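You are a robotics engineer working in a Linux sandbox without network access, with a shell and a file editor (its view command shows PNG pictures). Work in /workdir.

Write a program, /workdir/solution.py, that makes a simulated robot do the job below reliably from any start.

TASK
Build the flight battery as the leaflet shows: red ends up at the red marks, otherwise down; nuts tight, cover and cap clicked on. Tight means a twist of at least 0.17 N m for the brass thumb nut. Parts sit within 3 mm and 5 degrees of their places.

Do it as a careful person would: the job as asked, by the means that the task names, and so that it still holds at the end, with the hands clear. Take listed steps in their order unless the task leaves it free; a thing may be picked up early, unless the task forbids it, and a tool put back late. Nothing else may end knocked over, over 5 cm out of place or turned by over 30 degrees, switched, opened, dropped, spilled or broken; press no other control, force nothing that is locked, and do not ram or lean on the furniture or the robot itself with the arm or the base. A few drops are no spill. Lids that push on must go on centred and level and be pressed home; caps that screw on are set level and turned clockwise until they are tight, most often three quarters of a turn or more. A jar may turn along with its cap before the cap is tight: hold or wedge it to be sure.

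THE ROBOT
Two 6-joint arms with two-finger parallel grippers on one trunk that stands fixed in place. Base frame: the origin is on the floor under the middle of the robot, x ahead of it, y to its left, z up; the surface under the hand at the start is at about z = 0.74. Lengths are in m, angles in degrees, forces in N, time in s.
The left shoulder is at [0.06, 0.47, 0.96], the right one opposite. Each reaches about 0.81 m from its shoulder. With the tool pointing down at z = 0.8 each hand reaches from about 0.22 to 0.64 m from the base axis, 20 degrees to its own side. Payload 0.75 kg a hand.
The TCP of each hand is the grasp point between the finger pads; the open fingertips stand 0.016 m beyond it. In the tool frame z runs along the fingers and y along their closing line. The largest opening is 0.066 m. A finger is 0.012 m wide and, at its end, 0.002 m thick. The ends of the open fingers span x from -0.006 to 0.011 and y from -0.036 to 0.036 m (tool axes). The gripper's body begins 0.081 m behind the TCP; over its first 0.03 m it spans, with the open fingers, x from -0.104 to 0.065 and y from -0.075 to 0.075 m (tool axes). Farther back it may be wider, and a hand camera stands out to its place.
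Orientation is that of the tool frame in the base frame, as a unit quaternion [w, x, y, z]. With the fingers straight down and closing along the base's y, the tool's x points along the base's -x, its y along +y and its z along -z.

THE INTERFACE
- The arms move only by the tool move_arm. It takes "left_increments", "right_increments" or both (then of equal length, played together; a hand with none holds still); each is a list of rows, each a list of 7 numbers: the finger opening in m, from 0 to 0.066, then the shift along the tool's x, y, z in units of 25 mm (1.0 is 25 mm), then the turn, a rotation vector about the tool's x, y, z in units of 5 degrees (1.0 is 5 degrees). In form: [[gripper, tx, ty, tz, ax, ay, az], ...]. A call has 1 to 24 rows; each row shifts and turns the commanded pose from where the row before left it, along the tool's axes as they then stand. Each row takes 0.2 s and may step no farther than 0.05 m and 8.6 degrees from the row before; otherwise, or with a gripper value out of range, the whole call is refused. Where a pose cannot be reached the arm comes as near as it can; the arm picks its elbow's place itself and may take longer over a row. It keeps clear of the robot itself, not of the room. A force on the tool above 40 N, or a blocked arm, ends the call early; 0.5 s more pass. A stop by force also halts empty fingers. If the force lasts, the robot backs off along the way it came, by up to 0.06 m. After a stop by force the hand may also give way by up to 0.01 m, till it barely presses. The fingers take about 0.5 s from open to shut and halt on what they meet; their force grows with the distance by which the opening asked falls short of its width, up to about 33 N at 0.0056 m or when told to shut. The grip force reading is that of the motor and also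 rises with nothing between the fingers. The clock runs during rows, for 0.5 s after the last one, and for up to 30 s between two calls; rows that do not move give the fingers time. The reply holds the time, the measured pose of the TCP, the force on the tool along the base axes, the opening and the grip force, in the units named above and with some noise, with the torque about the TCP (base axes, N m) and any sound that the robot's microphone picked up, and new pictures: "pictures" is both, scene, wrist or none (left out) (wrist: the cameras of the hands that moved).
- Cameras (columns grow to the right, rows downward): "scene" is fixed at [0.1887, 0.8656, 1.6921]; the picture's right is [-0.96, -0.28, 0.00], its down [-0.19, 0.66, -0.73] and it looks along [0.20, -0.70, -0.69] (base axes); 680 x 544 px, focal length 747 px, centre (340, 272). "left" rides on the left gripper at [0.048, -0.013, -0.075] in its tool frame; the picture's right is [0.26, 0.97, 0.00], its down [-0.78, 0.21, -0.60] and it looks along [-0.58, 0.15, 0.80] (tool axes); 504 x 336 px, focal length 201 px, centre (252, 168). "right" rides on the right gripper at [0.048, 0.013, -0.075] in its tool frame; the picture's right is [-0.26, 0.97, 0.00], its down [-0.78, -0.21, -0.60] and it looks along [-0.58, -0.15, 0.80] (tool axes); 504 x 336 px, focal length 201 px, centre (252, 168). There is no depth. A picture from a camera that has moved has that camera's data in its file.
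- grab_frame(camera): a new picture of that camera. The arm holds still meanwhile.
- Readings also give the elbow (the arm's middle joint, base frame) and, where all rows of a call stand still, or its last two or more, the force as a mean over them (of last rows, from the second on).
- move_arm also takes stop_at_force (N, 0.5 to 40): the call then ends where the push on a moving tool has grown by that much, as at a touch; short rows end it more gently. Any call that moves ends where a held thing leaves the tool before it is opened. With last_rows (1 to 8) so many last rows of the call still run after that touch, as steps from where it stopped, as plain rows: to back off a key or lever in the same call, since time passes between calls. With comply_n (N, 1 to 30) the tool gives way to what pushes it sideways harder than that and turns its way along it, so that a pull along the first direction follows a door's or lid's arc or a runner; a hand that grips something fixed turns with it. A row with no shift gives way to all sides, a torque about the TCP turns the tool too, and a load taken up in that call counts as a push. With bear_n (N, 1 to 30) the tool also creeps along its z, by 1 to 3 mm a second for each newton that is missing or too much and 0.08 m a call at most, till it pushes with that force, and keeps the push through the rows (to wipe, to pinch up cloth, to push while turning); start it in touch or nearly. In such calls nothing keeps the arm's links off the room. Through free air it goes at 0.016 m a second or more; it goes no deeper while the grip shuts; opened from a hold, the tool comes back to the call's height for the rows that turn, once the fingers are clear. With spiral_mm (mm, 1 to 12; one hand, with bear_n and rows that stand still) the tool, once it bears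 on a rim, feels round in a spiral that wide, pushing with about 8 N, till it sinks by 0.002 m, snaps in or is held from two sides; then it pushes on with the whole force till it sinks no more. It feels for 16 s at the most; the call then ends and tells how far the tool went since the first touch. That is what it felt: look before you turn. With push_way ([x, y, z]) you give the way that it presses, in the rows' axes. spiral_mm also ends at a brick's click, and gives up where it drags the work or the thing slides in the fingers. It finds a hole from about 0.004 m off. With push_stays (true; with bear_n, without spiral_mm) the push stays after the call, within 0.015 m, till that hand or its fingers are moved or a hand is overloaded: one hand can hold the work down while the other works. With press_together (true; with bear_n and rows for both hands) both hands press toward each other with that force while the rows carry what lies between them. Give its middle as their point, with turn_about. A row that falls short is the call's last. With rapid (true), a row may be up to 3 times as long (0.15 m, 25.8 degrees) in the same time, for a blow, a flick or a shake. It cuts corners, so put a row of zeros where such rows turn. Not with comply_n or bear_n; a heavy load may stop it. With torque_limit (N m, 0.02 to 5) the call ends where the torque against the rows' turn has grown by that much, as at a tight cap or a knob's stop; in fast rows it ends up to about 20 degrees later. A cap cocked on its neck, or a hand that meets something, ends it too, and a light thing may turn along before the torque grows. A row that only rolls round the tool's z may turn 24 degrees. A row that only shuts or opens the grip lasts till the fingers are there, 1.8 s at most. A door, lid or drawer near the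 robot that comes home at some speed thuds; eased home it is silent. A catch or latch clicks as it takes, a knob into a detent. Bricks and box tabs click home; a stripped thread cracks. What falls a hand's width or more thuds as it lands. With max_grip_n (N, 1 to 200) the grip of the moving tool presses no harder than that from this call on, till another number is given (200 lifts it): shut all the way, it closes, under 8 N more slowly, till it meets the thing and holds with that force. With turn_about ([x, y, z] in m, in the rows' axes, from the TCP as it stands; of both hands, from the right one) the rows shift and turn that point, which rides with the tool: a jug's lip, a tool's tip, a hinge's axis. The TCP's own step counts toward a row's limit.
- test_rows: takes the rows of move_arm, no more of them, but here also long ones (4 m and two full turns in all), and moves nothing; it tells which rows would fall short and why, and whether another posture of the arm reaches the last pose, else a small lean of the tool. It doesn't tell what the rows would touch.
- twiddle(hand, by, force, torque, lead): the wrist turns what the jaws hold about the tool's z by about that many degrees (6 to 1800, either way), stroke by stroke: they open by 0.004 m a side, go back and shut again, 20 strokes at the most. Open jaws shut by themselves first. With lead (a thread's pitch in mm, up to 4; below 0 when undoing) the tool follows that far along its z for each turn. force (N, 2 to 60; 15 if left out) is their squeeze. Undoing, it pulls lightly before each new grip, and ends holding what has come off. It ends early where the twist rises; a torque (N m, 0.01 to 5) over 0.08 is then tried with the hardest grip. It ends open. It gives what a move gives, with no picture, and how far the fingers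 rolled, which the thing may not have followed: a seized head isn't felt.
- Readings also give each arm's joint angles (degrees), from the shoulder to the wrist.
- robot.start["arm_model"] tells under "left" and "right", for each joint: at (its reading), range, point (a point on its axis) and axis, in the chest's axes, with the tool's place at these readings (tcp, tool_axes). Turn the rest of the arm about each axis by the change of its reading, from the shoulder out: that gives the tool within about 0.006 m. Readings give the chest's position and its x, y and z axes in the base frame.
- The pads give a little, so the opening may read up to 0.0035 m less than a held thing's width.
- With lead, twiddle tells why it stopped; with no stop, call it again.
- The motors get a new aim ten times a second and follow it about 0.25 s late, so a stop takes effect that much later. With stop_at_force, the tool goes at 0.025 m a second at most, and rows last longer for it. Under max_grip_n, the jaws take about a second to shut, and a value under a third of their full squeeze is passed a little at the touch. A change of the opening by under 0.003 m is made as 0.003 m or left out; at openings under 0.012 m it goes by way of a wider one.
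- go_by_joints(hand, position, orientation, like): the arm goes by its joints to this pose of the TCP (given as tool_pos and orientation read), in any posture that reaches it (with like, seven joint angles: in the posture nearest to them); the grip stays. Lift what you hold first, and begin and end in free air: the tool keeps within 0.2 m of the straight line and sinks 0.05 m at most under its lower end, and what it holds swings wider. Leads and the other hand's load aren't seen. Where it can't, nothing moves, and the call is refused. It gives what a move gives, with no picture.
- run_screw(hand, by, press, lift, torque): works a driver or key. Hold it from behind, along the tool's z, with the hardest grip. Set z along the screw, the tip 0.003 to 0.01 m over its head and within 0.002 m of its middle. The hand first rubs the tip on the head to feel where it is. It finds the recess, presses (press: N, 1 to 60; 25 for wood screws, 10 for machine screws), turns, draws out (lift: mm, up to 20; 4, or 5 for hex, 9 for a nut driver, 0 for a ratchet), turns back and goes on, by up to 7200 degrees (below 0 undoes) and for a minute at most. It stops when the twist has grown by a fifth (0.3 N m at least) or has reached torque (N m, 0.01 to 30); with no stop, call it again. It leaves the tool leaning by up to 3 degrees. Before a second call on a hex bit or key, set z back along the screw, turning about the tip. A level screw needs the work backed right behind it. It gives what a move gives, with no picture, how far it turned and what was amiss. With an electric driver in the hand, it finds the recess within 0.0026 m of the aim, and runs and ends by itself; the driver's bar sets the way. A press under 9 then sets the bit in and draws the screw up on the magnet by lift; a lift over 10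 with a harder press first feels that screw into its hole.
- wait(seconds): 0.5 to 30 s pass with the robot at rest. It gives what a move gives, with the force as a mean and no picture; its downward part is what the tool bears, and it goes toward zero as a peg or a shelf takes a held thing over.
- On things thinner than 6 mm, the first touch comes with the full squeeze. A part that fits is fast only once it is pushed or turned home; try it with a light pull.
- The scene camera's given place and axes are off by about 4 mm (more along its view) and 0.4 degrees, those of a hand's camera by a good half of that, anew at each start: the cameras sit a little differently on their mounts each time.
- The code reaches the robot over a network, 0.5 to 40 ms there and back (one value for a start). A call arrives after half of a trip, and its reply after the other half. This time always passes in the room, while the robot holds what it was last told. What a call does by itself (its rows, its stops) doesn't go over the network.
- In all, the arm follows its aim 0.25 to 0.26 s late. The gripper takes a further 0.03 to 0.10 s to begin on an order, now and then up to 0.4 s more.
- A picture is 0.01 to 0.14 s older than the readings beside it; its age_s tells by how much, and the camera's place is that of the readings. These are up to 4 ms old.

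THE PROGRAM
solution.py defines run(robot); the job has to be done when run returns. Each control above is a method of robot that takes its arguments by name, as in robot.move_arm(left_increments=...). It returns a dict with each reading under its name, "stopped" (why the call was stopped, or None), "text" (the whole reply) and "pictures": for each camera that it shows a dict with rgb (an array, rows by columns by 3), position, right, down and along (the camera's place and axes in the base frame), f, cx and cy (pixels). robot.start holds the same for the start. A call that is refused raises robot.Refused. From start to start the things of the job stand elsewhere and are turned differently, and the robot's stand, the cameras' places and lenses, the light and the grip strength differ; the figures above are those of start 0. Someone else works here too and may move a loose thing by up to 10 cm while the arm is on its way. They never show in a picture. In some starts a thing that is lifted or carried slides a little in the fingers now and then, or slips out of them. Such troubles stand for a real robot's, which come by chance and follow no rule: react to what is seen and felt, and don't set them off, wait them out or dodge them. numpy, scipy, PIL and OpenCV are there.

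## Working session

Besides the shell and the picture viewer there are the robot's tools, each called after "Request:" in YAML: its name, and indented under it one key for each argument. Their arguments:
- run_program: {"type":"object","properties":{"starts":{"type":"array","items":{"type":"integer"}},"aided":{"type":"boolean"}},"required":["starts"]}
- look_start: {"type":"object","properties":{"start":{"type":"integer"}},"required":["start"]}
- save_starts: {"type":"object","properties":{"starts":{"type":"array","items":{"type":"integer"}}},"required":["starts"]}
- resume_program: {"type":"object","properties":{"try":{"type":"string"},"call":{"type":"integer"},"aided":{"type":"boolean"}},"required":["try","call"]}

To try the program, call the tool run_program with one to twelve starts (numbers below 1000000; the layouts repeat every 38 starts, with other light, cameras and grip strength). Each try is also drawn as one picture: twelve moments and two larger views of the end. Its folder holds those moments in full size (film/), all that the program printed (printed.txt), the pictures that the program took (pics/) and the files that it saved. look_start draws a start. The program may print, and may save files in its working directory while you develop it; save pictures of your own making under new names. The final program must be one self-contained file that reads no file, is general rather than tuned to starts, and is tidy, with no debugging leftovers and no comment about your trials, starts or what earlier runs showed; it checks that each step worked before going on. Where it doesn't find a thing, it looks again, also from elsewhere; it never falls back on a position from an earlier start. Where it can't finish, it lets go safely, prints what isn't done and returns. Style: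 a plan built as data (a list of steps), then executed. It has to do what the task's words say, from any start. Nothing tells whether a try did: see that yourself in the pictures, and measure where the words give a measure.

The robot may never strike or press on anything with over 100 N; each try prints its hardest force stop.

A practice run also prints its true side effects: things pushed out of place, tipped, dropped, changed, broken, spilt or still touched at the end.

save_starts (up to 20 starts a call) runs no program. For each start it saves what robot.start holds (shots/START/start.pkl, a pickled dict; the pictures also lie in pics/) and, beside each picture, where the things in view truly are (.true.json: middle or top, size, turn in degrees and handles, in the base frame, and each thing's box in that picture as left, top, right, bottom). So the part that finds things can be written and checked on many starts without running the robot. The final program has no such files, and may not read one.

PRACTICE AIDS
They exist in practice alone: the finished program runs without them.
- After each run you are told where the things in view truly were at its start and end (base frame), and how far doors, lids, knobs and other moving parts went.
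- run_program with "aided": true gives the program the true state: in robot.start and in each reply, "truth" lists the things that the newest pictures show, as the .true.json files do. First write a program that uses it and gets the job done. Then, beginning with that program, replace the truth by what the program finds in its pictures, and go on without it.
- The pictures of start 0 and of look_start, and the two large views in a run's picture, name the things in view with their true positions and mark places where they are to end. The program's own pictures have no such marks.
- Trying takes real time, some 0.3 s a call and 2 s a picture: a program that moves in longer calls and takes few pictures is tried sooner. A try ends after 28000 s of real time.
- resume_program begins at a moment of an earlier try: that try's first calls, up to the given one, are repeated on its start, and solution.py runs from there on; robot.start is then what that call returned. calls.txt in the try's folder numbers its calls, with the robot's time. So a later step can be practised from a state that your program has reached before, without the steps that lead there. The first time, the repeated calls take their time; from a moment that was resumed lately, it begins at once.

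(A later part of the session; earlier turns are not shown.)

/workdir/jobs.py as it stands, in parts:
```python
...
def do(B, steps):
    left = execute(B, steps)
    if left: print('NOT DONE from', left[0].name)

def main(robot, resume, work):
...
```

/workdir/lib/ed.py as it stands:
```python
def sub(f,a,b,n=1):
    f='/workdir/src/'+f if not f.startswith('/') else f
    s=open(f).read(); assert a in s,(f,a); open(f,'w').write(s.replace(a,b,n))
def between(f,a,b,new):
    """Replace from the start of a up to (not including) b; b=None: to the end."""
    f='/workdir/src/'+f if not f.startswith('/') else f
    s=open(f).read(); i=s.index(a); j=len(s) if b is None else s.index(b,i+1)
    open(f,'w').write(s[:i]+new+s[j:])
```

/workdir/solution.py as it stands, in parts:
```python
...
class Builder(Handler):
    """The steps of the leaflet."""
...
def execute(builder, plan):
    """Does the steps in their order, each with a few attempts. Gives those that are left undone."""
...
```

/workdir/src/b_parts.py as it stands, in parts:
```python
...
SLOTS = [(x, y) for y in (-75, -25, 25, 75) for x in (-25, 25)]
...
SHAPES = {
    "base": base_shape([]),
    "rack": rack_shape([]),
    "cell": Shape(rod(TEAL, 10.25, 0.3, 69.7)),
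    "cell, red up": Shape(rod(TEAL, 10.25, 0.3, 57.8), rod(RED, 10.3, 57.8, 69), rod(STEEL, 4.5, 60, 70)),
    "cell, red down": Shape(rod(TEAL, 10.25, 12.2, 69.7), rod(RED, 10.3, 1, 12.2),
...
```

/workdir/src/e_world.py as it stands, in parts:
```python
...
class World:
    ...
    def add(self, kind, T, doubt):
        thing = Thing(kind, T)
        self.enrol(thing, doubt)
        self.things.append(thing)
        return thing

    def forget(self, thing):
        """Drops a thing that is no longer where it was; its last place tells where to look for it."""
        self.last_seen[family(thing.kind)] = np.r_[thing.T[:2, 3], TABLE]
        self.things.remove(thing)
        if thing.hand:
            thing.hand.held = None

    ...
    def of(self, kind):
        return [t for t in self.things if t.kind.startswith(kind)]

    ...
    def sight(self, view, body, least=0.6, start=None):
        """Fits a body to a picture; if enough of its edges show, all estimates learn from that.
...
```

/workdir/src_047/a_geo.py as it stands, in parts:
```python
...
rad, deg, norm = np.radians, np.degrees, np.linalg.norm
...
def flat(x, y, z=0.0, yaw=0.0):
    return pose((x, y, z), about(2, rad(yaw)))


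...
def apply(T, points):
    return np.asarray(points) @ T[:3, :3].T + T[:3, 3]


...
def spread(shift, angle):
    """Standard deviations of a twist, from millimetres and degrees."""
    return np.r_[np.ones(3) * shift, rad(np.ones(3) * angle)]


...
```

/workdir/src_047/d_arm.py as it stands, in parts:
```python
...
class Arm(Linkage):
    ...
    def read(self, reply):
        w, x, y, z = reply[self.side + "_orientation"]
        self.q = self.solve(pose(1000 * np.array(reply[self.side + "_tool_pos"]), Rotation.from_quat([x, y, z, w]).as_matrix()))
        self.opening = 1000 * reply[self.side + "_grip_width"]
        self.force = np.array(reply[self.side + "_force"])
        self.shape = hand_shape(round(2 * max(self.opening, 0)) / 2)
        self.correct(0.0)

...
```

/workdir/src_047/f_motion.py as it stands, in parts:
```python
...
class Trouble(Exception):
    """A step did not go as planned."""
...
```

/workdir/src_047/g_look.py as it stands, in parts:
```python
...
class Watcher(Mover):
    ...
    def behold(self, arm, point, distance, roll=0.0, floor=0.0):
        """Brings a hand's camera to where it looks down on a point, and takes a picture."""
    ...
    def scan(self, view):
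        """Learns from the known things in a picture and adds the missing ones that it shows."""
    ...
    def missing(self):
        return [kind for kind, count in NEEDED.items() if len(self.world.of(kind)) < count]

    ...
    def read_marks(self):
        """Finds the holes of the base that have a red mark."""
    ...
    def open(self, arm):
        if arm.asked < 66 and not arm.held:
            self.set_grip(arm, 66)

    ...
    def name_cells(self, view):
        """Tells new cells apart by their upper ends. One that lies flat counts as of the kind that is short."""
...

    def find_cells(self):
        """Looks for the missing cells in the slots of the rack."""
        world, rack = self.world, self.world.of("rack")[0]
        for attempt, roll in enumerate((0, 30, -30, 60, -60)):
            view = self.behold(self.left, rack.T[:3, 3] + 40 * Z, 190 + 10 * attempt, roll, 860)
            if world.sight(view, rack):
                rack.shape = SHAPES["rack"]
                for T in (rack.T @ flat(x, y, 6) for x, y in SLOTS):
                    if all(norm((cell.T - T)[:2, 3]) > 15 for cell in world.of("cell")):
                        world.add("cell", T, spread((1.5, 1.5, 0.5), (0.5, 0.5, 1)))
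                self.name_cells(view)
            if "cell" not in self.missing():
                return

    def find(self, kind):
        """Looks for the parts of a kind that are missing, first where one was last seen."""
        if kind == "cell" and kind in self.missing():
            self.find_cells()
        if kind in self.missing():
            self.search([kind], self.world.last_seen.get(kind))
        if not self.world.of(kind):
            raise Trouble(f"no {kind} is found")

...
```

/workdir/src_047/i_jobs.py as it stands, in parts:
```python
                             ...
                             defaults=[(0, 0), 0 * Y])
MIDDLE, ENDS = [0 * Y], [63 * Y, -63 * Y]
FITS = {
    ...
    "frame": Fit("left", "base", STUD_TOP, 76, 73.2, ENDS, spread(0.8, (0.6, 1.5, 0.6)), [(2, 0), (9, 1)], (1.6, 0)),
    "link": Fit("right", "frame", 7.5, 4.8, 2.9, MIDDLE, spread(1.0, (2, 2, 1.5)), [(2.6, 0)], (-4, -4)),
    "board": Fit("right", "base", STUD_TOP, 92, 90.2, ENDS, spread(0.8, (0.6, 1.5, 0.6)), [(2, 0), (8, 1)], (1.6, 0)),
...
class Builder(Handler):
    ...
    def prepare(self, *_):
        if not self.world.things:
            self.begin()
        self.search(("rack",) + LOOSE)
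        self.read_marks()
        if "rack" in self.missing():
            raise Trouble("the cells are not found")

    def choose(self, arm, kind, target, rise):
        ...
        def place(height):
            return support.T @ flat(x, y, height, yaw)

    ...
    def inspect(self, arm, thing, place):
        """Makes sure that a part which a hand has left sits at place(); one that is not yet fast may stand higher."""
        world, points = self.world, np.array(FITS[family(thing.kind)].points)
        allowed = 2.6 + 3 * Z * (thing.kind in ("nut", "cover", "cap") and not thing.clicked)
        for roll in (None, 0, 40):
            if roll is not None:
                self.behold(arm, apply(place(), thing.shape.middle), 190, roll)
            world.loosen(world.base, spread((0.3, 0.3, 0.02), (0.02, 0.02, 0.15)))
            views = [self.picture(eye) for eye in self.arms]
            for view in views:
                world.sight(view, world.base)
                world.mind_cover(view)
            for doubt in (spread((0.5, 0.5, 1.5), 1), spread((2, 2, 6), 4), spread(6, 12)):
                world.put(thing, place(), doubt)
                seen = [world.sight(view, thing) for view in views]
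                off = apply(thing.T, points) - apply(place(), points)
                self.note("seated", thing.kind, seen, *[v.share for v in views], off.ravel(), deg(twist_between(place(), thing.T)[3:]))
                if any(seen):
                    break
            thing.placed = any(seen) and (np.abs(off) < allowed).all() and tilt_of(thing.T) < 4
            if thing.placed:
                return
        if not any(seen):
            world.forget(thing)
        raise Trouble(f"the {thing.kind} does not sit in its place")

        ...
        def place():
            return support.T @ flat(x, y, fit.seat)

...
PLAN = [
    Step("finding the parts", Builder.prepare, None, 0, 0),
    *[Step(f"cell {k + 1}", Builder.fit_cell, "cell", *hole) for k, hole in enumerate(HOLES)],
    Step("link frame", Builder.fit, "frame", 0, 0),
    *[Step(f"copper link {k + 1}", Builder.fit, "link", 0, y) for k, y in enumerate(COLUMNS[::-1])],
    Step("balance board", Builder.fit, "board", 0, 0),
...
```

```bash
cd /workdir && for k in board frame nut; do KIND=$k OMP_NUM_THREADS=1 python3 insp.py 047 045 | cut -c1-140; done
```

```text
047_start49 487 | TT 0.84 0.83  z+1.1 t0.0 | TT 0.83 0.84  z+1.1 t0.1 | TT 0.82 0.83  z+1.1 t0.0 | true z854 t0
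047_start53 515 | TT 0.64 0.85  z+0.7 t0.2 | TT 0.70 0.84  z+0.7 t0.3 | TT 0.71 0.84  z+0.7 t0.3 | true z854 t0
047_start57 512 | TT 0.85 0.77  z+0.5 t0.1 | TT 0.85 0.77  z+0.5 t0.1 | TT 0.86 0.77  z+0.5 t0.1 | true z854 t0
047_start60 455 | TT 0.77 0.90  z+0.8 t0.1 | TT 0.80 0.90  z+0.8 t0.1 | TT 0.77 0.90  z+0.9 t0.1 | true z854 t0
047_start62 513 | TT 0.88 0.73  z+0.7 t0.3 | TT 0.87 0.72  z+0.7 t0.3 | TT 0.88 0.72  z+0.7 t0.3 | true z854 t0
047_start76 466 | TT 0.79 0.78  z+0.8 t0.0 | TT 0.80 0.76  z+0.9 t0.1 | TT 0.79 0.78  z+0.9 t0.1 | true z854 t0
047_start78 505 | TT 0.80 0.86  z+1.9 t6.4 | TT 0.83 0.88  z+1.9 t6.8 | TT 0.86 0.88  z+2.0 t6.9 | true z856 t7
047_start78 552 | TT 0.76 0.79  z+1.8 t6.3 | TT 0.82 0.78  z+1.9 t6.7 | TT 0.82 0.79  z+1.9 t6.8 | true z856 t7
047_start78 604 | TT 0.76 0.78  z+2.0 t6.0 | TT 0.78 0.79  z+2.0 t6.6 | TT 0.80 0.79  z+2.0 t6.6 | true z856 t7
047_start78 651 | TT 0.74 0.77  z+1.7 t6.1 | TT 0.83 0.79  z+1.7 t6.5 | TT 0.83 0.79  z+1.7 t6.5 | true z856 t7
047_start78 700 | TT 0.75 0.77  z+1.7 t6.0 | TT 0.80 0.77  z+1.8 t6.4 | TT 0.80 0.77  z+1.8 t6.5 | true z856 t7
047_start78 746 | TT 0.77 0.79  z+1.9 t5.9 | TT 0.83 0.81  z+1.9 t6.4 | TT 0.81 0.81  z+1.9 t6.4 | true z855 t7
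047_start79 485 | TT 0.83 0.85  z+0.9 t0.2 | TT 0.83 0.85  z+0.9 t0.2 | TT 0.82 0.85  z+0.9 t0.2 | true z854 t0
047_start80 470 | TT 0.77 0.81  z+0.6 t0.5 | TT 0.78 0.81  z+0.6 t0.5 | TT 0.81 0.80  z+0.6 t0.6 | true z854 t0
045_start23 482 | TT 0.84 0.84  z+0.8 t0.1 | TT 0.82 0.84  z+0.8 t0.1 | TT 0.83 0.85  z+0.8 t0.1 | true z854 t0
045_start24 506 | TT 0.78 0.88  z+0.6 t0.1 | TT 0.79 0.88  z+0.6 t0.1 | TT 0.77 0.88  z+0.6 t0.1 | true z854 t0
045_start25 479 | TT 0.79 0.86  z+0.4 t0.1 | TT 0.84 0.86  z+0.4 t0.1 | TT 0.85 0.86  z+0.4 t0.1 | true z854 t0
045_start27 605 | TT 0.76 0.75  z+0.8 t0.1 | TT 0.76 0.75  z+0.8 t0.1 | TT 0.78 0.75  z+0.8 t0.0 | true z854 t0
045_start42 517 | TT 0.90 0.73  z+0.7 t0.2 | TT 0.91 0.73  z+0.7 t0.2 | TT 0.90 0.72  z+0.7 t0.2 | true z854 t0
045_start45 508 | TT 0.83 0.87  z+0.8 t0.2 | TT 0.86 0.87  z+0.9 t0.2 | TT 0.84 0.88  z+0.9 t0.1 | true z854 t0
045_start49 508 | TT 0.76 0.83  z+0.7 t0.2 | TT 0.80 0.84  z+0.6 t0.3 | TT 0.76 0.85  z+0.7 t0.3 | true z854 t0
045_start53 499 | FT 0.60 0.85  z+0.9 t0.1 | TT 0.64 0.85  z+0.7 t0.0 | TT 0.63 0.86  z+0.7 t0.1 | true z854 t0
045_start55 590 | TT 0.89 0.78  z+0.7 t0.3 | TT 0.89 0.78  z+0.7 t0.3 | TT 0.89 0.79  z+0.7 t0.3 | true z854 t0
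045_start57 570 | TT 0.87 0.79  z+0.7 t0.0 | TT 0.86 0.78  z+0.7 t0.0 | TT 0.85 0.79  z+0.7 t0.0 | true z854 t0
045_start65 520 | TT 0.74 0.82  z+0.7 t0.5 | TT 0.73 0.82  z+0.7 t0.7 | TT 0.77 0.82  z+0.7 t0.8 | true z854 t0
047_start49 325 | TT 0.76 0.80  z+0.1 t0.1 | TT 0.75 0.82  z+0.1 t0.1 | TT 0.75 0.81  z+0.1 t0.2 | true z829 t0
047_start53 366 | TT 0.77 0.91  z+0.2 t0.2 | TT 0.76 0.91  z+0.1 t0.2 | TT 0.77 0.91  z+0.2 t0.2 | true z829 t0
047_start57 343 | TT 0.78 0.92  z+0.3 t0.1 | TT 0.80 0.92  z+0.3 t0.2 | TT 0.80 0.92  z+0.3 t0.2 | true z829 t0
047_start60 298 | TT 0.73 0.90  z+0.2 t0.3 | TT 0.72 0.89  z+0.1 t0.3 | TT 0.72 0.89  z+0.1 t0.3 | true z829 t0
047_start62 350 | TT 0.80 0.71  z+0.2 t0.0 | TT 0.79 0.70  z+0.3 t0.0 | TT 0.79 0.70  z+0.3 t0.0 | true z829 t0
047_start76 323 | TT 0.74 0.69  z+0.1 t0.1 | TT 0.74 0.68  z+0.2 t0.1 | TT 0.74 0.69  z+0.2 t0.1 | true z829 t0
047_start78 315 | TT 0.75 0.74  z+0.2 t0.2 | TT 0.75 0.73  z+0.2 t0.2 | TT 0.75 0.73  z+0.2 t0.2 | true z829 t0
047_start79 334 | TT 0.71 0.79  z+0.1 t0.5 | TT 0.71 0.79  z+0.1 t0.5 | TT 0.71 0.79  z+0.1 t0.5 | true z829 t0
047_start80 308 | TT 0.72 0.74  z+0.2 t0.3 | TT 0.72 0.74  z+0.2 t0.3 | TT 0.71 0.73  z+0.2 t0.3 | true z829 t0
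045_start23 339 | TT 0.88 0.89  z-0.0 t0.0 | TT 0.88 0.89  z-0.0 t0.0 | TT 0.88 0.89  z-0.0 t0.0 | true z829 t0
045_start24 338 | TT 0.66 0.82  z+0.1 t0.3 | TT 0.66 0.80  z+0.1 t0.2 | TT 0.65 0.80  z+0.1 t0.2 | true z829 t0
045_start25 340 | TT 0.76 0.76  z+0.2 t0.0 | TT 0.76 0.75  z+0.3 t0.1 | TT 0.76 0.74  z+0.3 t0.1 | true z829 t0
045_start27 322 | TT 0.85 0.91  z+0.3 t0.3 | TT 0.85 0.91  z+0.3 t0.3 | TT 0.85 0.91  z+0.3 t0.3 | true z829 t0
045_start42 339 | TT 0.79 0.90  z+0.3 t0.1 | TT 0.79 0.90  z+0.3 t0.2 | TT 0.81 0.90  z+0.3 t0.2 | true z829 t0
045_start45 359 | TT 0.76 0.84  z+0.3 t0.2 | TT 0.77 0.83  z+0.3 t0.2 | TT 0.77 0.83  z+0.3 t0.2 | true z829 t0
045_start49 347 | TT 0.75 0.81  z+0.1 t0.2 | TT 0.74 0.80  z+0.1 t0.2 | TT 0.76 0.80  z+0.1 t0.2 | true z829 t0
045_start53 349 | TT 0.72 0.79  z+0.1 t0.2 | TT 0.71 0.78  z+0.1 t0.2 | TT 0.71 0.77  z+0.1 t0.2 | true z829 t0
045_start55 387 | TT 0.73 0.80  z+0.2 t0.1 | TT 0.72 0.80  z+0.2 t0.1 | TT 0.73 0.80  z+0.2 t0.1 | true z829 t0
045_start57 368 | TT 0.81 0.92  z+0.3 t0.1 | TT 0.80 0.92  z+0.3 t0.1 | TT 0.80 0.92  z+0.3 t0.1 | true z829 t0
045_start60 315 | TT 0.70 0.89  z+0.2 t0.2 | TT 0.70 0.89  z+0.2 t0.2 | TT 0.70 0.89  z+0.2 t0.2 | true z829 t0
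045_start65 323 | TT 0.77 0.82  z+0.2 t0.3 | TT 0.77 0.82  z+0.2 t0.2 | TT 0.77 0.82  z+0.2 t0.3 | true z829 t0
047_start49 514 | TT 0.94 0.89  z+0.2 t0.2 | TT 0.94 0.90  z+0.1 t0.3 | TT 0.96 0.90  z+0.1 t0.2 | true z853 t0
047_start49 541 | TT 0.60 0.89  z+0.3 t0.1 | TT 0.69 0.86  z+0.5 t0.5 | TT 0.72 0.85  z+0.5 t0.6 | true z853 t0
047_start53 541 | TT 0.95 0.67  z+0.6 t0.1 | TT 0.96 0.68  z+0.6 t0.5 | TT 0.96 0.68  z+0.5 t0.6 | true z853 t0
047_start53 571 | TT 1.00 0.96  z+0.5 t0.2 | TT 0.94 0.96  z+0.3 t0.7 | TT 1.00 0.64  z+1.6 t12.1 | true z853 t0
047_start57 539 | TT 0.95 0.82  z+0.5 t0.1 | TT 0.93 0.84  z+0.4 t0.2 | TT 0.95 0.84  z+0.4 t0.3 | true z853 t0
047_start57 586 | TT 0.70 0.81  z+0.5 t0.3 | TT 0.72 0.81  z+0.5 t0.6 | TT 0.91 0.83  z+0.3 t0.2 | true z853 t0
047_start60 483 | TT 0.92 0.84  z+0.6 t0.3 | TT 0.93 0.83  z+0.5 t0.5 | TT 0.94 0.86  z+0.5 t0.7 | true z853 t0
047_start60 526 | TT 0.68 0.95  z+0.3 t0.6 | TT 0.68 0.95  z+0.2 t1.4 | TT 0.69 0.95  z+0.2 t1.3 | true z853 t0
047_start62 541 | TT 0.93 0.76  z+0.4 t0.5 | TT 0.93 0.79  z+0.4 t0.9 | TT 0.94 0.80  z+0.4 t0.8 | true z853 t0
047_start62 568 | TT 0.89 0.92  z+0.7 t0.4 | TT 0.80 0.93  z+0.7 t1.7 | TT 0.87 0.93  z+0.7 t1.7 | true z853 t0
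047_start76 499 | TT 0.90 0.68  z+0.9 t0.1 | TT 0.90 0.65  z+0.9 t0.1 | TT 0.92 0.65  z+0.9 t0.2 | true z853 t0
047_start76 526 | TT 0.75 0.97  z+0.3 t0.3 | TT 0.71 0.97  z+0.4 t1.2 | TT 0.84 0.95  z+0.6 t2.1 | true z853 t0
047_start79 512 | TT 0.90 0.75  z+0.4 t0.6 | TT 0.90 0.76  z+0.3 t0.7 | TT 0.95 0.78  z+0.3 t0.7 | true z853 t0
047_start79 542 | TT 0.90 0.96  z+0.4 t0.5 | TT 0.91 0.95  z+0.4 t1.1 | TT 0.93 0.95  z+0.5 t1.4 | true z853 t0
047_start80 499 | TT 0.89 0.64  z+0.7 t0.1 | TT 0.94 0.65  z+0.7 t0.4 | TT 0.93 0.64  z+0.7 t0.6 | true z853 t0
047_start80 531 | TT 1.00 0.95  z+0.5 t0.1 | TT 1.00 0.97  z+0.4 t0.1 | TT 0.98 0.96  z+0.4 t0.3 | true z853 t0
045_start23 511 | TT 0.93 0.74  z+0.3 t0.4 | TT 0.96 0.77  z+0.3 t0.8 | TT 0.97 0.74  z+0.3 t0.8 | true z853 t0
045_start23 561 | TT 0.96 0.85  z+0.4 t0.1 | TT 0.96 0.85  z+0.4 t0.2 | TT 0.99 0.86  z+0.4 t0.2 | true z853 t0
045_start24 533 | TT 0.88 0.83  z+0.5 t0.3 | TT 0.89 0.81  z+0.4 t0.3 | TT 0.89 0.83  z+0.3 t0.2 | true z853 t0
045_start24 574 | TT 0.71 0.94  z+0.1 t0.3 | TT 0.74 0.94  z+0.0 t0.6 | TT 0.78 0.96  z+0.1 t0.8 | true z853 t0
045_start25 505 | TT 0.96 0.69  z+0.1 t0.4 | TT 0.92 0.71  z+0.1 t0.7 | TT 0.95 0.70  z+0.1 t0.7 | true z853 t0
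045_start25 554 | TT 1.00 0.93  z+0.2 t0.4 | TT 1.00 0.94  z+0.1 t0.8 | TT 1.00 0.94  z+0.1 t0.8 | true z853 t0
045_start27 635 | TT 0.90 0.80  z+0.2 t0.1 | TT 0.93 0.79  z+0.2 t0.1 | TT 0.87 0.80  z+0.2 t0.4 | true z853 t0
045_start27 666 | TT 0.93 0.95  z+0.3 t0.3 | TT 0.93 0.97  z+0.1 t1.6 | TT 0.95 0.97  z+0.1 t1.4 | true z853 t0
045_start42 549 | TT 0.90 0.86  z+0.5 t0.2 | TT 0.93 0.86  z+0.3 t0.7 | TT 0.96 0.81  z+0.3 t0.8 | true z853 t0
045_start42 575 | TT 0.89 0.98  z+0.1 t0.5 | TT 0.91 0.98  z-0.0 t1.1 | TT 0.91 0.98  z-0.0 t1.1 | true z853 t0
045_start45 538 | TT 0.87 0.83  z+0.1 t0.3 | TT 0.87 0.82  z+0.0 t0.5 | TT 0.89 0.82  z+0.0 t0.5 | true z853 t0
045_start45 567 | TT 1.00 0.97  z+0.5 t0.5 | TT 1.00 0.98  z+0.4 t1.0 | TT 1.00 0.98  z+0.4 t1.1 | true z853 t0
045_start49 540 | TT 0.88 0.82  z+0.3 t0.1 | TT 0.89 0.83  z+0.2 t0.3 | TT 0.90 0.78  z+0.2 t0.6 | true z853 t0
045_start53 527 | TT 0.79 0.73  z+0.2 t0.5 | TT 0.82 0.74  z+0.2 t0.9 | TT 0.80 0.74  z+0.2 t0.6 | true z853 t0
045_start53 552 | TT 0.84 0.96  z+0.3 t0.3 | TT 0.82 0.96  z+0.2 t0.8 | TT 0.85 0.96  z+0.2 t0.9 | true z853 t0
045_start55 623 | TT 0.93 0.76  z+0.4 t0.3 | TT 0.93 0.76  z+0.3 t0.3 | TT 0.92 0.76  z+0.3 t0.4 | true z853 t0
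045_start55 651 | TT 0.94 0.99  z+0.3 t0.2 | TT 0.91 0.99  z+0.2 t0.6 | TT 1.00 0.99  z+0.2 t0.7 | true z853 t0
045_start57 601 | TT 0.94 0.88  z+0.8 t0.2 | TT 0.96 0.88  z+0.9 t0.4 | TT 0.94 0.88  z+0.8 t0.4 | true z853 t0
045_start57 653 | TT 0.67 0.78  z+0.4 t0.5 | TT 0.67 0.78  z+0.5 t1.1 | FT 0.54 0.79  z-0.4 t1.1 | true z853 t0
045_start65 552 | TT 0.95 0.77  z+0.1 t0.2 | TT 0.95 0.79  z-0.0 t0.1 | TT 0.94 0.79  z+0.0 t0.3 | true z853 t0
045_start65 579 | TT 0.86 0.95  z+0.1 t0.5 | TT 0.85 0.95  z+0.1 t0.9 | TT 0.86 0.95  z+0.1 t1.1 | true z853 t0
```

```bash
cd /workdir && KIND=cell OMP_NUM_THREADS=1 python3 insp.py 047 | cut -c1-140 > v/cells.txt; wc -l v/cells.txt; awk -F'|' '{split($2,a," "); split($3,b," "); if (a[1]!="TT" || b[1]!="TT" || substr(b[5],2)+0>1.8 || (substr(b[4],2)+0)^2>1.2) print}' v/cells.txt
```

```text
79 v/cells.txt
047_start27 432 | TT 0.82 0.86  z+0.4 t0.9 | TT 0.84 0.91  z+0.1 t1.9 | TT 0.95 0.84  z-0.4 t0.3 | true z786 t180
047_start49 179 | TN 0.96 0.00  z-0.2 t0.4 | TN 0.97 0.00  z-0.4 t1.0 | TN 0.97 0.00  z-0.5 t1.1 | true z786 t0
047_start49 242 | TT 0.91 0.75  z-0.3 t0.5 | TT 0.76 0.85  z-0.6 t2.4 | TT 0.80 0.79  z-0.3 t2.4 | true z786 t180
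047_start53 215 | TN 0.97 0.00  z-0.0 t0.6 | TN 0.97 0.00  z-0.1 t0.9 | TN 0.97 0.00  z-0.1 t1.0 | true z786 t0
047_start53 251 | TT 0.78 1.00  z-0.0 t0.6 | TN 0.77 0.00  z+1.1 t0.7 | TN 0.89 0.00  z+1.4 t0.3 | true z786 t180
047_start53 316 | TN 0.89 0.00  z+0.2 t0.6 | TN 0.89 0.00  z+0.0 t1.4 | TN 0.86 0.00  z-0.1 t1.6 | true z786 t0
047_start57 290 | TN 0.96 0.00  z+0.2 t0.5 | TN 0.96 0.00  z-0.0 t1.3 | TN 0.94 0.00  z-0.2 t1.5 | true z786 t0
047_start60 187 | TN 0.91 0.00  z+0.1 t0.5 | TN 0.92 0.00  z-0.1 t1.0 | TN 0.92 0.00  z-0.2 t1.2 | true z786 t0
047_start60 240 | TT 0.78 0.71  z-0.1 t0.6 | TT 0.74 0.73  z-0.0 t2.3 | TT 0.78 0.74  z+0.0 t2.8 | true z786 t180
047_start62 229 | TT 0.93 0.76  z-0.4 t0.4 | TN 0.95 0.00  z+0.2 t0.8 | TN 0.95 0.00  z+0.3 t0.8 | true z786 t180
047_start62 264 | TF 0.99 0.50  z-0.1 t0.5 | TF 0.99 0.44  z+0.2 t0.8 | TF 0.93 0.45  z+0.3 t1.0 | true z786 t180
047_start62 295 | TN 0.94 0.00  z+0.0 t0.6 | TN 0.95 0.00  z-0.2 t1.2 | TN 0.95 0.00  z-0.2 t1.3 | true z786 t0
047_start76 90 | TT 0.84 0.78  z-0.2 t0.5 | TF 0.91 0.54  z-0.8 t3.0 | TT 0.86 0.61  z-0.1 t3.0 | true z786 t180
047_start76 147 | TT 0.94 0.61  z-0.0 t0.5 | TF 0.93 0.54  z+0.1 t1.4 | TF 0.94 0.56  z-0.0 t1.6 | true z786 t0
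047_start76 176 | TN 0.97 0.00  z-0.1 t0.3 | TN 0.96 0.00  z-0.3 t1.1 | TN 0.96 0.00  z-0.4 t1.2 | true z786 t0
047_start76 237 | TF 0.98 0.39  z+0.2 t0.8 | TF 0.98 0.41  z+0.7 t1.4 | TF 0.95 0.45  z+0.6 t1.5 | true z786 t180
047_start76 268 | TN 0.85 0.00  z+0.2 t0.6 | TN 0.85 0.00  z+0.0 t1.5 | TN 0.86 0.00  z-0.1 t1.8 | true z786 t0
047_start78 178 | TN 0.94 0.00  z-0.0 t0.6 | TN 0.96 0.00  z-0.1 t1.1 | TN 0.96 0.00  z-0.2 t1.2 | true z786 t0
047_start78 235 | TF 0.77 0.44  z-0.1 t0.2 | TF 0.76 0.44  z+0.1 t0.5 | TF 0.77 0.44  z+0.0 t0.9 | true z786 t180
047_start79 219 | TN 0.96 0.00  z+0.4 t0.8 | TN 0.98 0.00  z+0.8 t1.0 | TN 0.99 0.00  z+0.8 t0.9 | true z786 t180
047_start79 251 | TT 0.71 0.94  z-0.4 t0.5 | TT 0.72 0.92  z-0.3 t2.5 | TT 0.84 0.95  z-0.6 t0.4 | true z786 t180
047_start80 80 | TT 0.75 0.97  z+0.1 t0.9 | TT 0.90 0.80  z-0.1 t2.0 | TT 0.92 0.75  z-0.2 t2.5 | true z786 t180
047_start80 232 | TF 0.85 0.55  z-0.0 t0.7 | TF 0.83 0.58  z+0.4 t0.8 | TT 0.82 0.63  z-0.5 t0.7 | true z786 t180
```

```bash
cd /workdir && python3 - <<'EOF'
exec(open('lib/ed.py').read())
between('g_look.py','    def find_cells(self):','    def find(self, kind):','''    def find_cells(self):
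        """Looks for the missing cells in the slots of the rack."""
        world = self.world
        for attempt, roll in enumerate((0, 30, -30, 60, -60)):
            self.find("rack")
            rack = world.of("rack")[0]
            view = self.behold(self.left, rack.T[:3, 3] + 40 * Z, 190 + 10 * attempt, roll, 860)
            if world.sight(view, rack, 0.6 if world.of("cell") else 0.67):
                rack.shape = SHAPES["rack"]
                for T in (rack.T @ flat(x, y, 6) for x, y in SLOTS):
                    if all(norm((cell.T - T)[:2, 3]) > 15 for cell in world.of("cell")):
                        world.add("cell", T, spread((1.5, 1.5, 0.5), (0.5, 0.5, 1)))
                self.name_cells(view)
            elif not world.of("cell"):
                world.forget(rack)
                self.scan(view)
            if "cell" not in self.missing():
                return

''')
sub('i_jobs.py','''        self.read_marks()
        if "rack" in self.missing():
            raise Trouble("the cells are not found")
''','''        self.read_marks()
''')
sub('i_jobs.py','''MIDDLE, ENDS = [0 * Y], [63 * Y, -63 * Y]''','''MIDDLE, ENDS, TIPS = [0 * Y], [63 * Y, -63 * Y], [18 * X, -18 * X]''')
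sub('i_jobs.py','''7.5, 4.8, 2.9, MIDDLE, spread(1.0''','''7.5, 4.8, 2.9, MIDDLE + TIPS, spread(1.0''')
sub('i_jobs.py','''            for doubt in (spread((0.5, 0.5, 1.5), 1), spread((2, 2, 6), 4), spread(6, 12)):
''','''            for doubt in doubts:
''')
sub('i_jobs.py','''        for roll in (None, 0, 40):
            if roll is not None:
                self.behold(arm, apply(place()''','''        doubts = [spread((0.5, 0.5, 1.5), 1)] * (thing.kind != "link") + [spread((2, 2, 6), 4), spread(6, 12)]
        for roll in (None, 0, 40):
            if roll is not None:
                self.behold(arm, apply(place()''')
EOF
cat > e.py <<'EOF'
def work(B):
    [t for t in B.world.of('link') if t.placed and abs(t.T[1,3]+43)<8][0].placed=False
    do(B, PLAN[12:15])
def run(robot): main(robot, ('047_start78', 429), work)
EOF
./build.sh e.py
```

```text
(no output)
```

Request:
resume_program:
  try: "047_start78"
  call: 429
  aided: true

```text
start 78: the program ran to its end; ended at 820 s after 117 calls; force stops 0; side effects: none; picture: runs/048_start78/film.png
truly, at the start (base frame, m): round cell middle [0.403, 0.189, 0.781], turned 65.0 degrees; round cell middle [0.449, 0.168, 0.781], turned 65.0 degrees; round cell middle [0.382, 0.144, 0.781], turned 65.0 degrees; round cell middle [0.428, 0.123, 0.781], turned 65.0 degrees; round cell middle [0.361, 0.098, 0.781], turned 65.0 degrees; round cell middle [0.407, 0.077, 0.781], turned 65.0 degrees; round cell middle [0.34, 0.053, 0.781], turned 65.0 degrees; round cell middle [0.386, 0.032, 0.781], turned 65.0 degrees; link frame middle [0.559, 0.229, 0.748], turned -72.0 degrees; copper link middle [0.407, -0.064, 0.746], turned -61.0 degrees; copper link middle [0.457, -0.132, 0.746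], turned -71.0 degrees; copper link middle [0.431, -0.231, 0.746], turned -69.0 degrees; copper link middle [0.467, -0.279, 0.746], turned -74.0 degrees; balance board middle [0.559, -0.25, 0.756], turned -94.0 degrees; brass thumb nut middle [0.474, -0.384, 0.747], turned -99.0 degrees; brass thumb nut middle [0.541, -0.4, 0.747], turned -98.0 degrees
truly, at the end (base frame, m): round cell middle [0.562, -0.044, 0.786], turned 174.0 degrees; round cell middle [0.562, -0.069, 0.786], turned 161.0 degrees; round cell middle [0.562, 0.007, 0.786], turned -160.0 degrees; round cell middle [0.562, -0.018, 0.786], turned 163.0 degrees; link frame middle [0.574, -0.031, 0.829], turned -90.0 degrees; copper link middle [0.573, -0.019, 0.83], turned -90.0 degrees; copper link middle [0.574, 0.005, 0.83], turned -90.0 degrees; copper link middle [0.573, -0.044, 0.83], turned -90.0 degrees; copper link middle [0.573, -0.069, 0.83], turned -90.0 degrees; balance board middle [0.574, -0.03, 0.854], turned -90.0 degrees; brass thumb nut middle [0.474, -0.384, 0.747], turned -99.0 degrees; brass thumb nut middle [0.541, -0.4, 0.747], turned -98.0 degrees; battery cover middle [0.645, -0.236, 0.78], turned -83.0 degrees; connector cap middle [0.742, -0.385, 0.747], turned -97.0 degrees; battery base middle [0.575, -0.031, 0.799], turned -90.0 degrees; cell holder middle [0.395, 0.111, 0.751], turned -115.0 degrees
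117 15
```

```bash
cd /workdir && cut -c1-200 runs/048_start78/notes.txt | head -50
```

```text
431 seated link [True, True] 0.99 0.86 [ 2.04 -0.9   1.87  1.93 -0.96  4.    2.16 -0.85 -0.26] [-0.8  -6.8  -0.21]
436 seated link [True, True] 0.99 0.98 [ 2.13 -1.24  1.68  2.   -1.13  3.9   2.26 -1.34 -0.54] [-0.58 -7.1   0.29]
440 seated link [True, True] 0.96 0.96 [ 2.11 -1.68  1.8   1.97 -1.65  4.11  2.24 -1.7  -0.5 ] [-1.72 -7.36 -0.03]
440 choose link 0.15
440 hold 0.15 [ 0.    0.   12.46] 30.00
444 seen 0.98 [575.86 -41.83 826.1 ]
446 settle 0 -10.91 446 [ 2.14  0.39  0.    0.79 -0.59 -0.06]
447 settle 1 -6.61 447 [ 0.07  1.    0.    0.48 -0.1   0.62]
448 dipped [-0.03 -1.18 -9.08]
449 settle 0 -2.75 449 [-0.24 -0.82 -2.75 -0.52  0.19 -0.01]
450 settle 1 -0.65 450 [-0.36  0.13 -0.65 -0.45  0.19  0.11]
451 at grip 0.90 [ 0.   -0.05  0.57  0.   -0.01 -0.  ]
452 shut 10.80 [-0.    0.06  0.17  0.   -0.01 -0.  ]
453 STATE lifted
454 post [547.75  81.66 913.19] [527.43 167.7  903.2 ] 0.84 0.86
456 watch right frame 0.88; 456 watch left frame 0.70; 456 link 1.00 [True, True] 0.95 0.72 [-0.06  0.07 -0.01] [-0.25  0.04  0.45]
459 watch right frame 0.77; 459 watch left frame 0.67; 459 link 0.00 [True, False] 0.94 0.53 [-0.06  0.11  0.19] [-0.34  0.13 -0.12]
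459 settle 0 -7.21 459 [ 0.43  0.27  0.   -0.36 -0.3  -0.14]
460 feel [-0.85  0.69  0.28] [0.39 0.22 0.3 ]
461 feel [-0.32 -0.21 -3.61] [-0.33  0.07 -0.06]
463 watch right frame 0.79; 463 watch left frame 0.64; 463 link 1.00 [True, True] 0.96 0.77 [ 0.72  0.03 -0.96] [ 0.24 -0.41 -0.11]
463 depths 2 [-1.31 -0.43 -3.57 -1.31 -0.44 -3.48 -1.31 -0.41 -3.66]
463 STATE lowered
467 seated link [True, True] 1.00 0.95 [-1.06 -0.41 -0.47 -1.06 -0.48 -0.14 -1.06 -0.33 -0.79] [-0.81 -1.04 -0.25]
467 STATE copper link 3
467 choose link -0.14
467 fetch link right 1.20
467 to [ 460. -270.  740.] -18.71
471 seen 0.91 [ 468.12 -276.39  739.95]
473 settle 0 -10.37 473 [ 3.14  1.49  0.    0.41 -0.99 -0.25]
474 settle 1 -9.78 474 [ 1.59  0.98  0.    0.26 -0.59  0.08]
475 settle 2 -10.15 475 [-0.38 -0.94  0.   -0.22  0.09 -0.1 ]
476 dipped [ 0.11  0.67 -6.63]
477 settle 0 -0.79 477 [-0.97 -0.36 -0.79 -0.11  0.29 -0.01]
478 at grip 0.94 [ 0.59  0.47  1.13  0.   -0.01  0.  ]
479 shut 10.80 [ 0.39  0.58  1.03  0.   -0.01 -0.  ]
482 link 1.00 [True, True] 0.92 0.92 [ 0.19 -0.05  0.61] [-0.05 -1.35  0.13]
485 lower [ 0.58  0.61 -0.35] [-0.13  0.19 -0.19]
487 hold 0.51 [ 0.    0.   13.17] 50.00
490 seen 0.99 [ 460.78 -269.79  739.9 ]
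492 settle 0 -10.35 492 [ 3.62  3.6   0.    0.92 -1.03  0.14]
493 settle 1 -13.22 493 [-0.69  0.03  0.   -0.19  0.46 -0.12]
494 dipped [-0.43 -0.57 -7.47]
495 settle 0 0.20 495 [-0.45  0.33  0.2  -0.03  0.2   0.14]
496 at grip 0.96 [ 0.14 -0.33 -0.35  0.   -0.   -0.  ]
497 shut 10.80 [ 0.32  0.44 -0.5   0.   -0.   -0.01]
498 STATE lifted
500 post [547.59  81.16 915.61] [527.3  167.18 905.43] 0.81 0.90
502 watch right frame 0.77; 502 watch left frame 0.72; 502 link 1.00 [True, True] 0.76 0.86 [ 0.72 -0.34 -1.32] [0.89 0.04 0.67]
505 watch right frame 0.78; 505 watch left frame 0.71; 505 link 0.00 [True, True] 0.94 0.87 [ 0.06  0.02 -0.22] [0.16 0.5  0.35]
```

```bash
cd /workdir && cat > head.py <<'EOF'
"""Builds the flight battery of the leaflet: cells, link frame, links, balance board, thumb nuts, cover and cap.

The hand cameras find every part by fitting a model of its edges to their pictures. The same fits
correct the arms' readings, and while one hand places a part the other one watches from the side.
The job itself is the list PLAN near the end. Lengths are in millimetres.
"""
EOF
cat > tail.py <<'EOF'


def run(robot):
    builder = Builder(robot)
    undone = execute(builder, PLAN)
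    if undone:
        builder.give_up()
        print("Not done: " + ", ".join(step.name for step in undone))
EOF
cat > final.py <<'EOF'
"""Joins the sources without the development statements."""
import ast, glob, sys
text = ''.join(open(f).read() for f in sorted(glob.glob('/workdir/src/[a-y]_*.py')))
lines = text.split('\n'); drop = {k for k, l in enumerate(lines) if l.endswith('# dev')}
for node in ast.walk(ast.parse(text)):
    if isinstance(node, ast.Expr) and isinstance(node.value, ast.Call) and getattr(node.value.func, 'attr', '') in ('note', 'mark'):
        drop |= set(range(node.lineno - 1, node.end_lineno))
out = open('/workdir/head.py').read() + '\n'.join(l for k, l in enumerate(lines) if k not in drop) + open('/workdir/tail.py').read()
compile(out, 'solution.py', 'exec')
open(sys.argv[1] if len(sys.argv) > 1 else '/workdir/solution.py', 'w').write(out)
for k, l in enumerate(out.split('\n'), 1):
    if len(l) > 120: print('long', k, len(l), l.strip()[:70])
tree = ast.parse(out)
names = [n.id for n in ast.walk(tree) if isinstance(n, ast.Name) and isinstance(n.ctx, ast.Load)] + [n.attr for n in ast.walk(tree) if isinstance(n, ast.Attribute) and isinstance(n.ctx, ast.Load)]
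for n in ast.walk(tree):
    if isinstance(n, ast.FunctionDef):
        if n.name not in names and not n.name.startswith('__') and n.name != 'run': print('unused function', n.name)
        loads = {m.id for m in ast.walk(n) if isinstance(m, ast.Name) and isinstance(m.ctx, ast.Load)}
        stores = {m.id for m in ast.walk(n) if isinstance(m, ast.Name) and isinstance(m.ctx, ast.Store)} | {a.arg for a in n.args.args}
        if stores - loads - {'_', 'self'}: print('unused in', n.name, stores - loads - {'_', 'self'})
    if isinstance(n, ast.Attribute) and isinstance(n.ctx, ast.Store) and n.attr not in names: print('unused attribute', n.attr)
for n in tree.body:
    if isinstance(n, ast.Assign):
        for m in ast.walk(n.targets[0]):
            if isinstance(m, ast.Name) and m.id not in names: print('unused constant', m.id)
EOF
python3 final.py v/final.py; wc v/final.py; python3 -m pyflakes v/final.py 2>&1 | head
```

```text
long 211 123 points = points[((points > self.boxes[:, 0].min(0) - enough) & (points
long 229 126 enough = b.shape.distance(apply(inverse(b.T) @ a.T, a.shape.points), m
long 308 124 Look = collections.namedtuple("Look", "hue saturation brightness heigh
long 562 122 return np.mean(self.inside(self.project(points)) & (cast(others, self.
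long 660 128 self.q = self.solve(pose(1000 * np.array(reply[self.side + "_tool_pos"
long 1081 126 low = min([lowest(Body("hand", arm.shape, T))] + [lowest(Body(t.kind, 
long 1103 122 legs = line(arm, arm.T, ends[0], 22), sweep(first, middle) + sweep(mid
long 1343 122 stands = [(-ahead / 100, aimed(observer, point, distance, leaning(bear
long 1356 138 and view.bare(body, others + [hand, hands[0]]) > least and view.bare(s
long 1502 122 """Lines the held part up just over the pose at which it enters its pl
long 1514 124 self.follow(arm, [arm.over(shifted(goal(), (h - 11) * Z), 11) for h in
long 1567 121 if not (tries and off()[:, 2].max() < min(0.5 * off()[0, 2], -0.5) and
long 1576 121 """Takes the held part down to a pose in short steps, as far as it goe
long 1602 129 for x, y in sorted(itertools.product(range(370, 620, 30), range(-360, 
long 1632 124 skews, shorts = range(-15, 16, 3) if thing.kind == "cover" else [0], (
unused function wrapped
unused function on_level
unused in watch {'before'}
unused in gauge {'seen'}
 1934 12195 96826 v/final.py
python3.13: No module named pyflakes
```

```bash
cd /workdir && cat runs/04[4-7]_start*/notes.txt | grep -E "^[0-9]+ gauge" | awk '{print $3}' | sort | uniq -c; grep -E "^[0-9]+ (gauge|turned|stroke|STATE (run|tight))" runs/047_start80/notes.txt | cut -c1-170; grep -n "on_level\|wrapped" *.py lib/*.py | grep -v "^solution" | cut -c1-60 | head
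```

```text
     50 False
    546 True
536 stroke 25 84 -12
539 gauge True 0.98 [  0.71 -63.11  98.46] [ 0.91  0.26 90.87]
541 gauge True 0.92 [  0.76 -62.88  98.41] [ 0.84  0.3  90.92]
543 turned -12.29 22.20 None [0.21, -0.03, 0.14] [-0.26  0.8   0.82  0.06 -0.07 -0.12] []
547 turned -11.97 22.20 None [0.11, -0.1, 0.17] [-0.24  0.31  1.68  0.05 -0.6  -0.08] []
552 turned -11.97 22.20 None [0.27, -0.06, 0.13] [-0.33  0.45  1.19 -0.02 -0.39 -0.24] []
557 turned -12.02 22.20 None [0.29, -0.06, 0.15] [-0.31  0.35  1.32 -0.04 -0.39 -0.1 ] []
562 turned -11.64 22.20 None [0.26, -0.06, 0.13] [-0.35  0.18  1.79  0.03 -0.81 -0.26] []
568 gauge True 0.97 [  0.59 -62.99  97.14] [ 0.61  0.2  90.92]
570 gauge True 0.94 [  0.44 -62.87  97.04] [ 0.41  0.18 90.94]
573 turned -11.49 22.20 None [0.17, -0.05, 0.14] [-0.33  0.25  2.06  0.27 -1.04 -0.1 ] []
577 turned -12.74 22.20 None [0.33, -0.01, 0.12] [-0.2   0.88  0.52  0.21  0.4  -0.02] []
581 turned -12.36 22.20 None [0.29, 0.01, 0.13] [-0.24  0.71  0.84  0.29  0.1  -0.23] []
585 turned -11.73 22.20 None [0.13, 0.0, 0.13] [-0.22  0.12  2.12  0.27 -0.81 -0.05] []
590 turned -11.74 22.20 None [-0.04, 0.23, 0.05] [-0.41  0.49  1.16  0.29 -0.36 -0.41] []
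596 gauge True 0.90 [  0.46 -62.96  95.89] [ 0.36  0.22 90.96]
598 gauge True 0.94 [  0.53 -62.74  95.9 ] [ 0.28  0.04 91.03]
600 turned -11.35 22.20 None [0.13, 0.08, 0.16] [-0.36  0.42  1.51  0.38 -0.64 -0.34] []
604 turned -12.28 22.20 None [0.31, 0.08, 0.15] [-0.22  0.58  1.11  0.19 -0.1  -0.25] []
610 turned -11.72 22.20 None [0.36, 0.0, 0.13] [-0.36  0.46  1.62  0.54 -0.57 -0.43] []
615 turned -11.49 22.20 None [0.01, 0.09, 0.19] [-0.41  0.45  1.16  0.45 -0.36 -0.45] []
620 turned -11.57 22.20 None [0.29, -0.09, 0.13] [-0.52  0.55  1.11  0.24 -0.55 -0.23] []
626 gauge True 0.91 [  0.52 -62.83  94.63] [-0.05  0.17 91.05]
628 gauge True 0.88 [  0.56 -62.71  94.58] [-0.25  0.19 91.06]
632 turned -11.56 22.20 None [0.16, -0.06, 0.17] [-0.36  0.37  1.36  0.35 -0.45 -0.17] []
636 turned -11.67 22.20 None [0.03, -0.01, 0.13] [-0.22  0.13  1.95  0.3  -0.67 -0.2 ] []
641 turned -11.77 22.20 None [0.13, -0.19, 0.15] [-0.38  0.29  1.42  0.14 -0.48 -0.17] []
646 turned -11.65 22.20 None [0.33, -0.05, 0.12] [-0.39  0.32  1.45  0.18 -0.57 -0.42] []
650 turned -11.20 22.20 None [0.07, 0.0, 0.17] [-0.23 -0.34  2.98  0.24 -1.43 -0.32] []
656 gauge True 0.94 [  0.44 -62.69  93.18] [ 0.13  0.19 91.06]
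658 gauge True 0.95 [  0.22 -62.68  93.18] [ 0.13  0.09 91.07]
660 turned -12.07 22.20 None [0.34, -0.07, 0.11] [-0.35  0.58  1.07  0.44 -0.03 -0.25] []
663 STATE running the right nut down
665 stroke 40 0 -80
669 gauge True 0.56 [-0.39 62.69 99.38] [ 0.13  0.09 91.06]
671 gauge True 0.52 [-0.14 62.71 98.81] [ 0.13  0.09 91.06]
673 turned -79.92 22.20 None [0.11, -0.17, 0.19] [-0.21  0.54  0.6   0.74  0.28 -0.72] []
677 turned -79.75 22.20 None [0.07, -0.19, 0.14] [-0.26  0.55  0.93  0.65 -0.04 -0.63] []
681 turned -79.47 21.90 None [0.03, -0.16, 0.13] [-0.08  0.5   0.71  1.02  0.26 -1.  ] []
685 turned -79.84 22.20 None [0.05, -0.2, 0.15] [-0.27  0.82  0.43  0.68  0.19 -0.6 ] []
689 turned -79.58 22.20 None [0.04, -0.22, 0.16] [-0.23  0.48  0.86  0.84  0.05 -0.82] []
695 gauge True 0.68 [ 0.18 62.74 97.93] [ 0.13  0.09 91.06]
697 gauge False 0.50 [ 0.19 62.66 97.92] [ 0.13  0.02 91.07]
699 turned -79.69 22.20 None [0.01, -0.12, 0.13] [-0.38  0.42  1.15  0.74 -0.28 -0.59] []
703 turned -79.93 22.20 None [0.05, -0.17, 0.13] [-0.34  0.67  0.72  0.64  0.09 -0.43] []
707 turned -79.55 22.20 None [0.07, -0.2, 0.15] [-0.36  0.47  1.06  0.57 -0.33 -0.6 ] []
711 turned -80.01 22.20 None [0.04, -0.18, 0.13] [-0.3   0.69  0.81  0.21 -0.1  -0.06] []
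715 turned -80.13 22.20 None [0.08, -0.19, 0.18] [-0.28  0.73  0.82  0.2  -0.03 -0.29] []
721 gauge True 0.67 [ 0.38 62.78 96.32] [ 0.13  0.02 91.06]
723 gauge True 0.55 [ 0.28 62.8  96.11] [ 0.13 -0.07 91.06]
726 turned -80.11 22.20 None [-0.01, -0.25, 0.15] [-0.3   0.94  0.33  0.66  0.33 -0.27] []
730 turned -79.82 22.20 None [-0.02, -0.17, 0.18] [-0.36  0.38  1.3   0.36 -0.33 -0.13] []
734 turned -79.75 22.20 None [0.03, -0.21, 0.22] [-0.43  0.55  0.94  0.81 -0.08 -0.57] []
738 turned -79.83 22.20 None [0.01, -0.23, 0.16] [-0.41  0.65  0.63  0.84  0.14 -0.51] []
742 turned -80.17 22.20 None [0.11, 0.02, 0.12] [-0.31  0.81  0.2   0.69  0.57 -0.65] []
748 gauge True 0.59 [ 0.37 62.92 94.87] [ 0.13 -0.07 91.05]
750 gauge False 0.49 [ 0.36 62.91 94.87] [ 0.13 -0.08 91.05]
752 turned -79.82 22.20 None [0.09, -0.25, 0.14] [-0.39  0.36  1.33  0.35 -0.36 -0.16] []
756 turned -79.70 22.20 None [0.02, -0.27, 0.17] [-0.37  0.27  1.67  0.22 -0.65  0.07] []
760 turned -79.92 22.20 None [0.04, -0.25, 0.12] [-0.37  0.48  1.14  0.43 -0.19 -0.23] []
764 turned -79.69 22.20 None [0.08, -0.14, 0.18] [-0.35  0.24  1.54  0.34 -0.49 -0.3 ] []
768 turned -80.16 22.20 None [0.09, 0.04, 0.16] [-0.34  0.81  0.26  0.69  0.5  -0.65] []
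774 gauge True 0.60 [ 0.48 63.05 93.51] [ 0.13 -0.08 91.05]
776 gauge True 0.51 [ 0.67 63.01 93.41] [ 0.23 -0.13 91.05]
778 turned -79.85 22.20 None [0.02, -0.31, 0.19] [-0.54  0.76  0.44  0.76  0.07 -0.63] []
782 turned -79.94 22.20 None [0.06, -0.28, 0.14] [-0.35  0.56  1.01  0.52 -0.08 -0.47] []
786 turned -80.04 22.20 None [0.11, -0.19, 0.13] [-0.28  0.56  1.1   0.27 -0.14 -0.1 ] []
790 turned -80.27 22.20 None [0.07, -0.22, 0.16] [-0.33  0.72  0.6   0.49  0.33 -0.46] []
794 turned -80.22 22.20 None [0.01, -0.19, 0.32] [-0.35  0.74  0.4   0.43  0.37 -0.69] []
800 gauge True 0.60 [ 0.63 63.12 92.13] [ 0.24 -0.13 91.05]
802 gauge False 0.46 [ 0.61 62.94 92.09] [ 0.24 -0.26 91.05]
804 turned -79.69 23.70 None [0.07, -0.05, 0.2] [-0.26  0.29  1.46  0.14 -0.5  -0.17] []
808 turned -13.87 22.50 stopped in row 3 (left hand): the torque grew by the amount asked; the commanded pose is now the measured one [-0.08, 0.06, -0.05] [ 0.    1.52  0
813 turned -79.78 23.70 None [-0.01, -0.05, 0.4] [-0.38  0.9   0.54  0.41 -0.2  -0.64] []
818 turned -79.21 23.70 None [0.0, -0.01, 0.45] [-0.44  0.41  1.6   0.31 -1.08 -0.68] []
821 STATE tightening the left nut
823 stroke 30 88 -16
827 gauge True 0.94 [  0.39 -62.6   92.73] [ 0.73 -0.24 91.15]
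829 gauge True 0.91 [  0.39 -62.44  92.89] [ 0.82 -0.37 91.22]
833 turned -15.71 22.20 None [0.07, 0.0, 0.25] [-0.18  0.25  1.32  0.04 -0.28 -0.22] []
837 turned -15.70 22.20 None [0.15, -0.05, 0.21] [-0.38  0.38  1.44  0.04 -0.66 -0.42] []
841 turned -13.47 22.50 stopped in row 16 (right hand): the torque grew by the amount asked; the commanded pose is now the measured one [-0.04, 0.2, -0.08] [0.   1.55 0.5
846 turned -15.36 22.80 stopped in row 16 (right hand): the torque grew by the amount asked; the commanded pose is now the measured one [0.15, -0.2, 0.17] [0.   1.56 0.55
849 STATE tightening the right nut
check.py:17:        else: v[3]=max(t['tilt'],abs(wrapped(t['
t1.py:3:    print(n, ' '.join('%s(%d,%d,%d)' % (t['name'].sp
t12.py:3:    v=View(loadpic('shots/%d/pics/000_scene.png'%st
t12.py:9:p=vs[1].on_level(np.array([[245.,91]]),747)[0];prin
```

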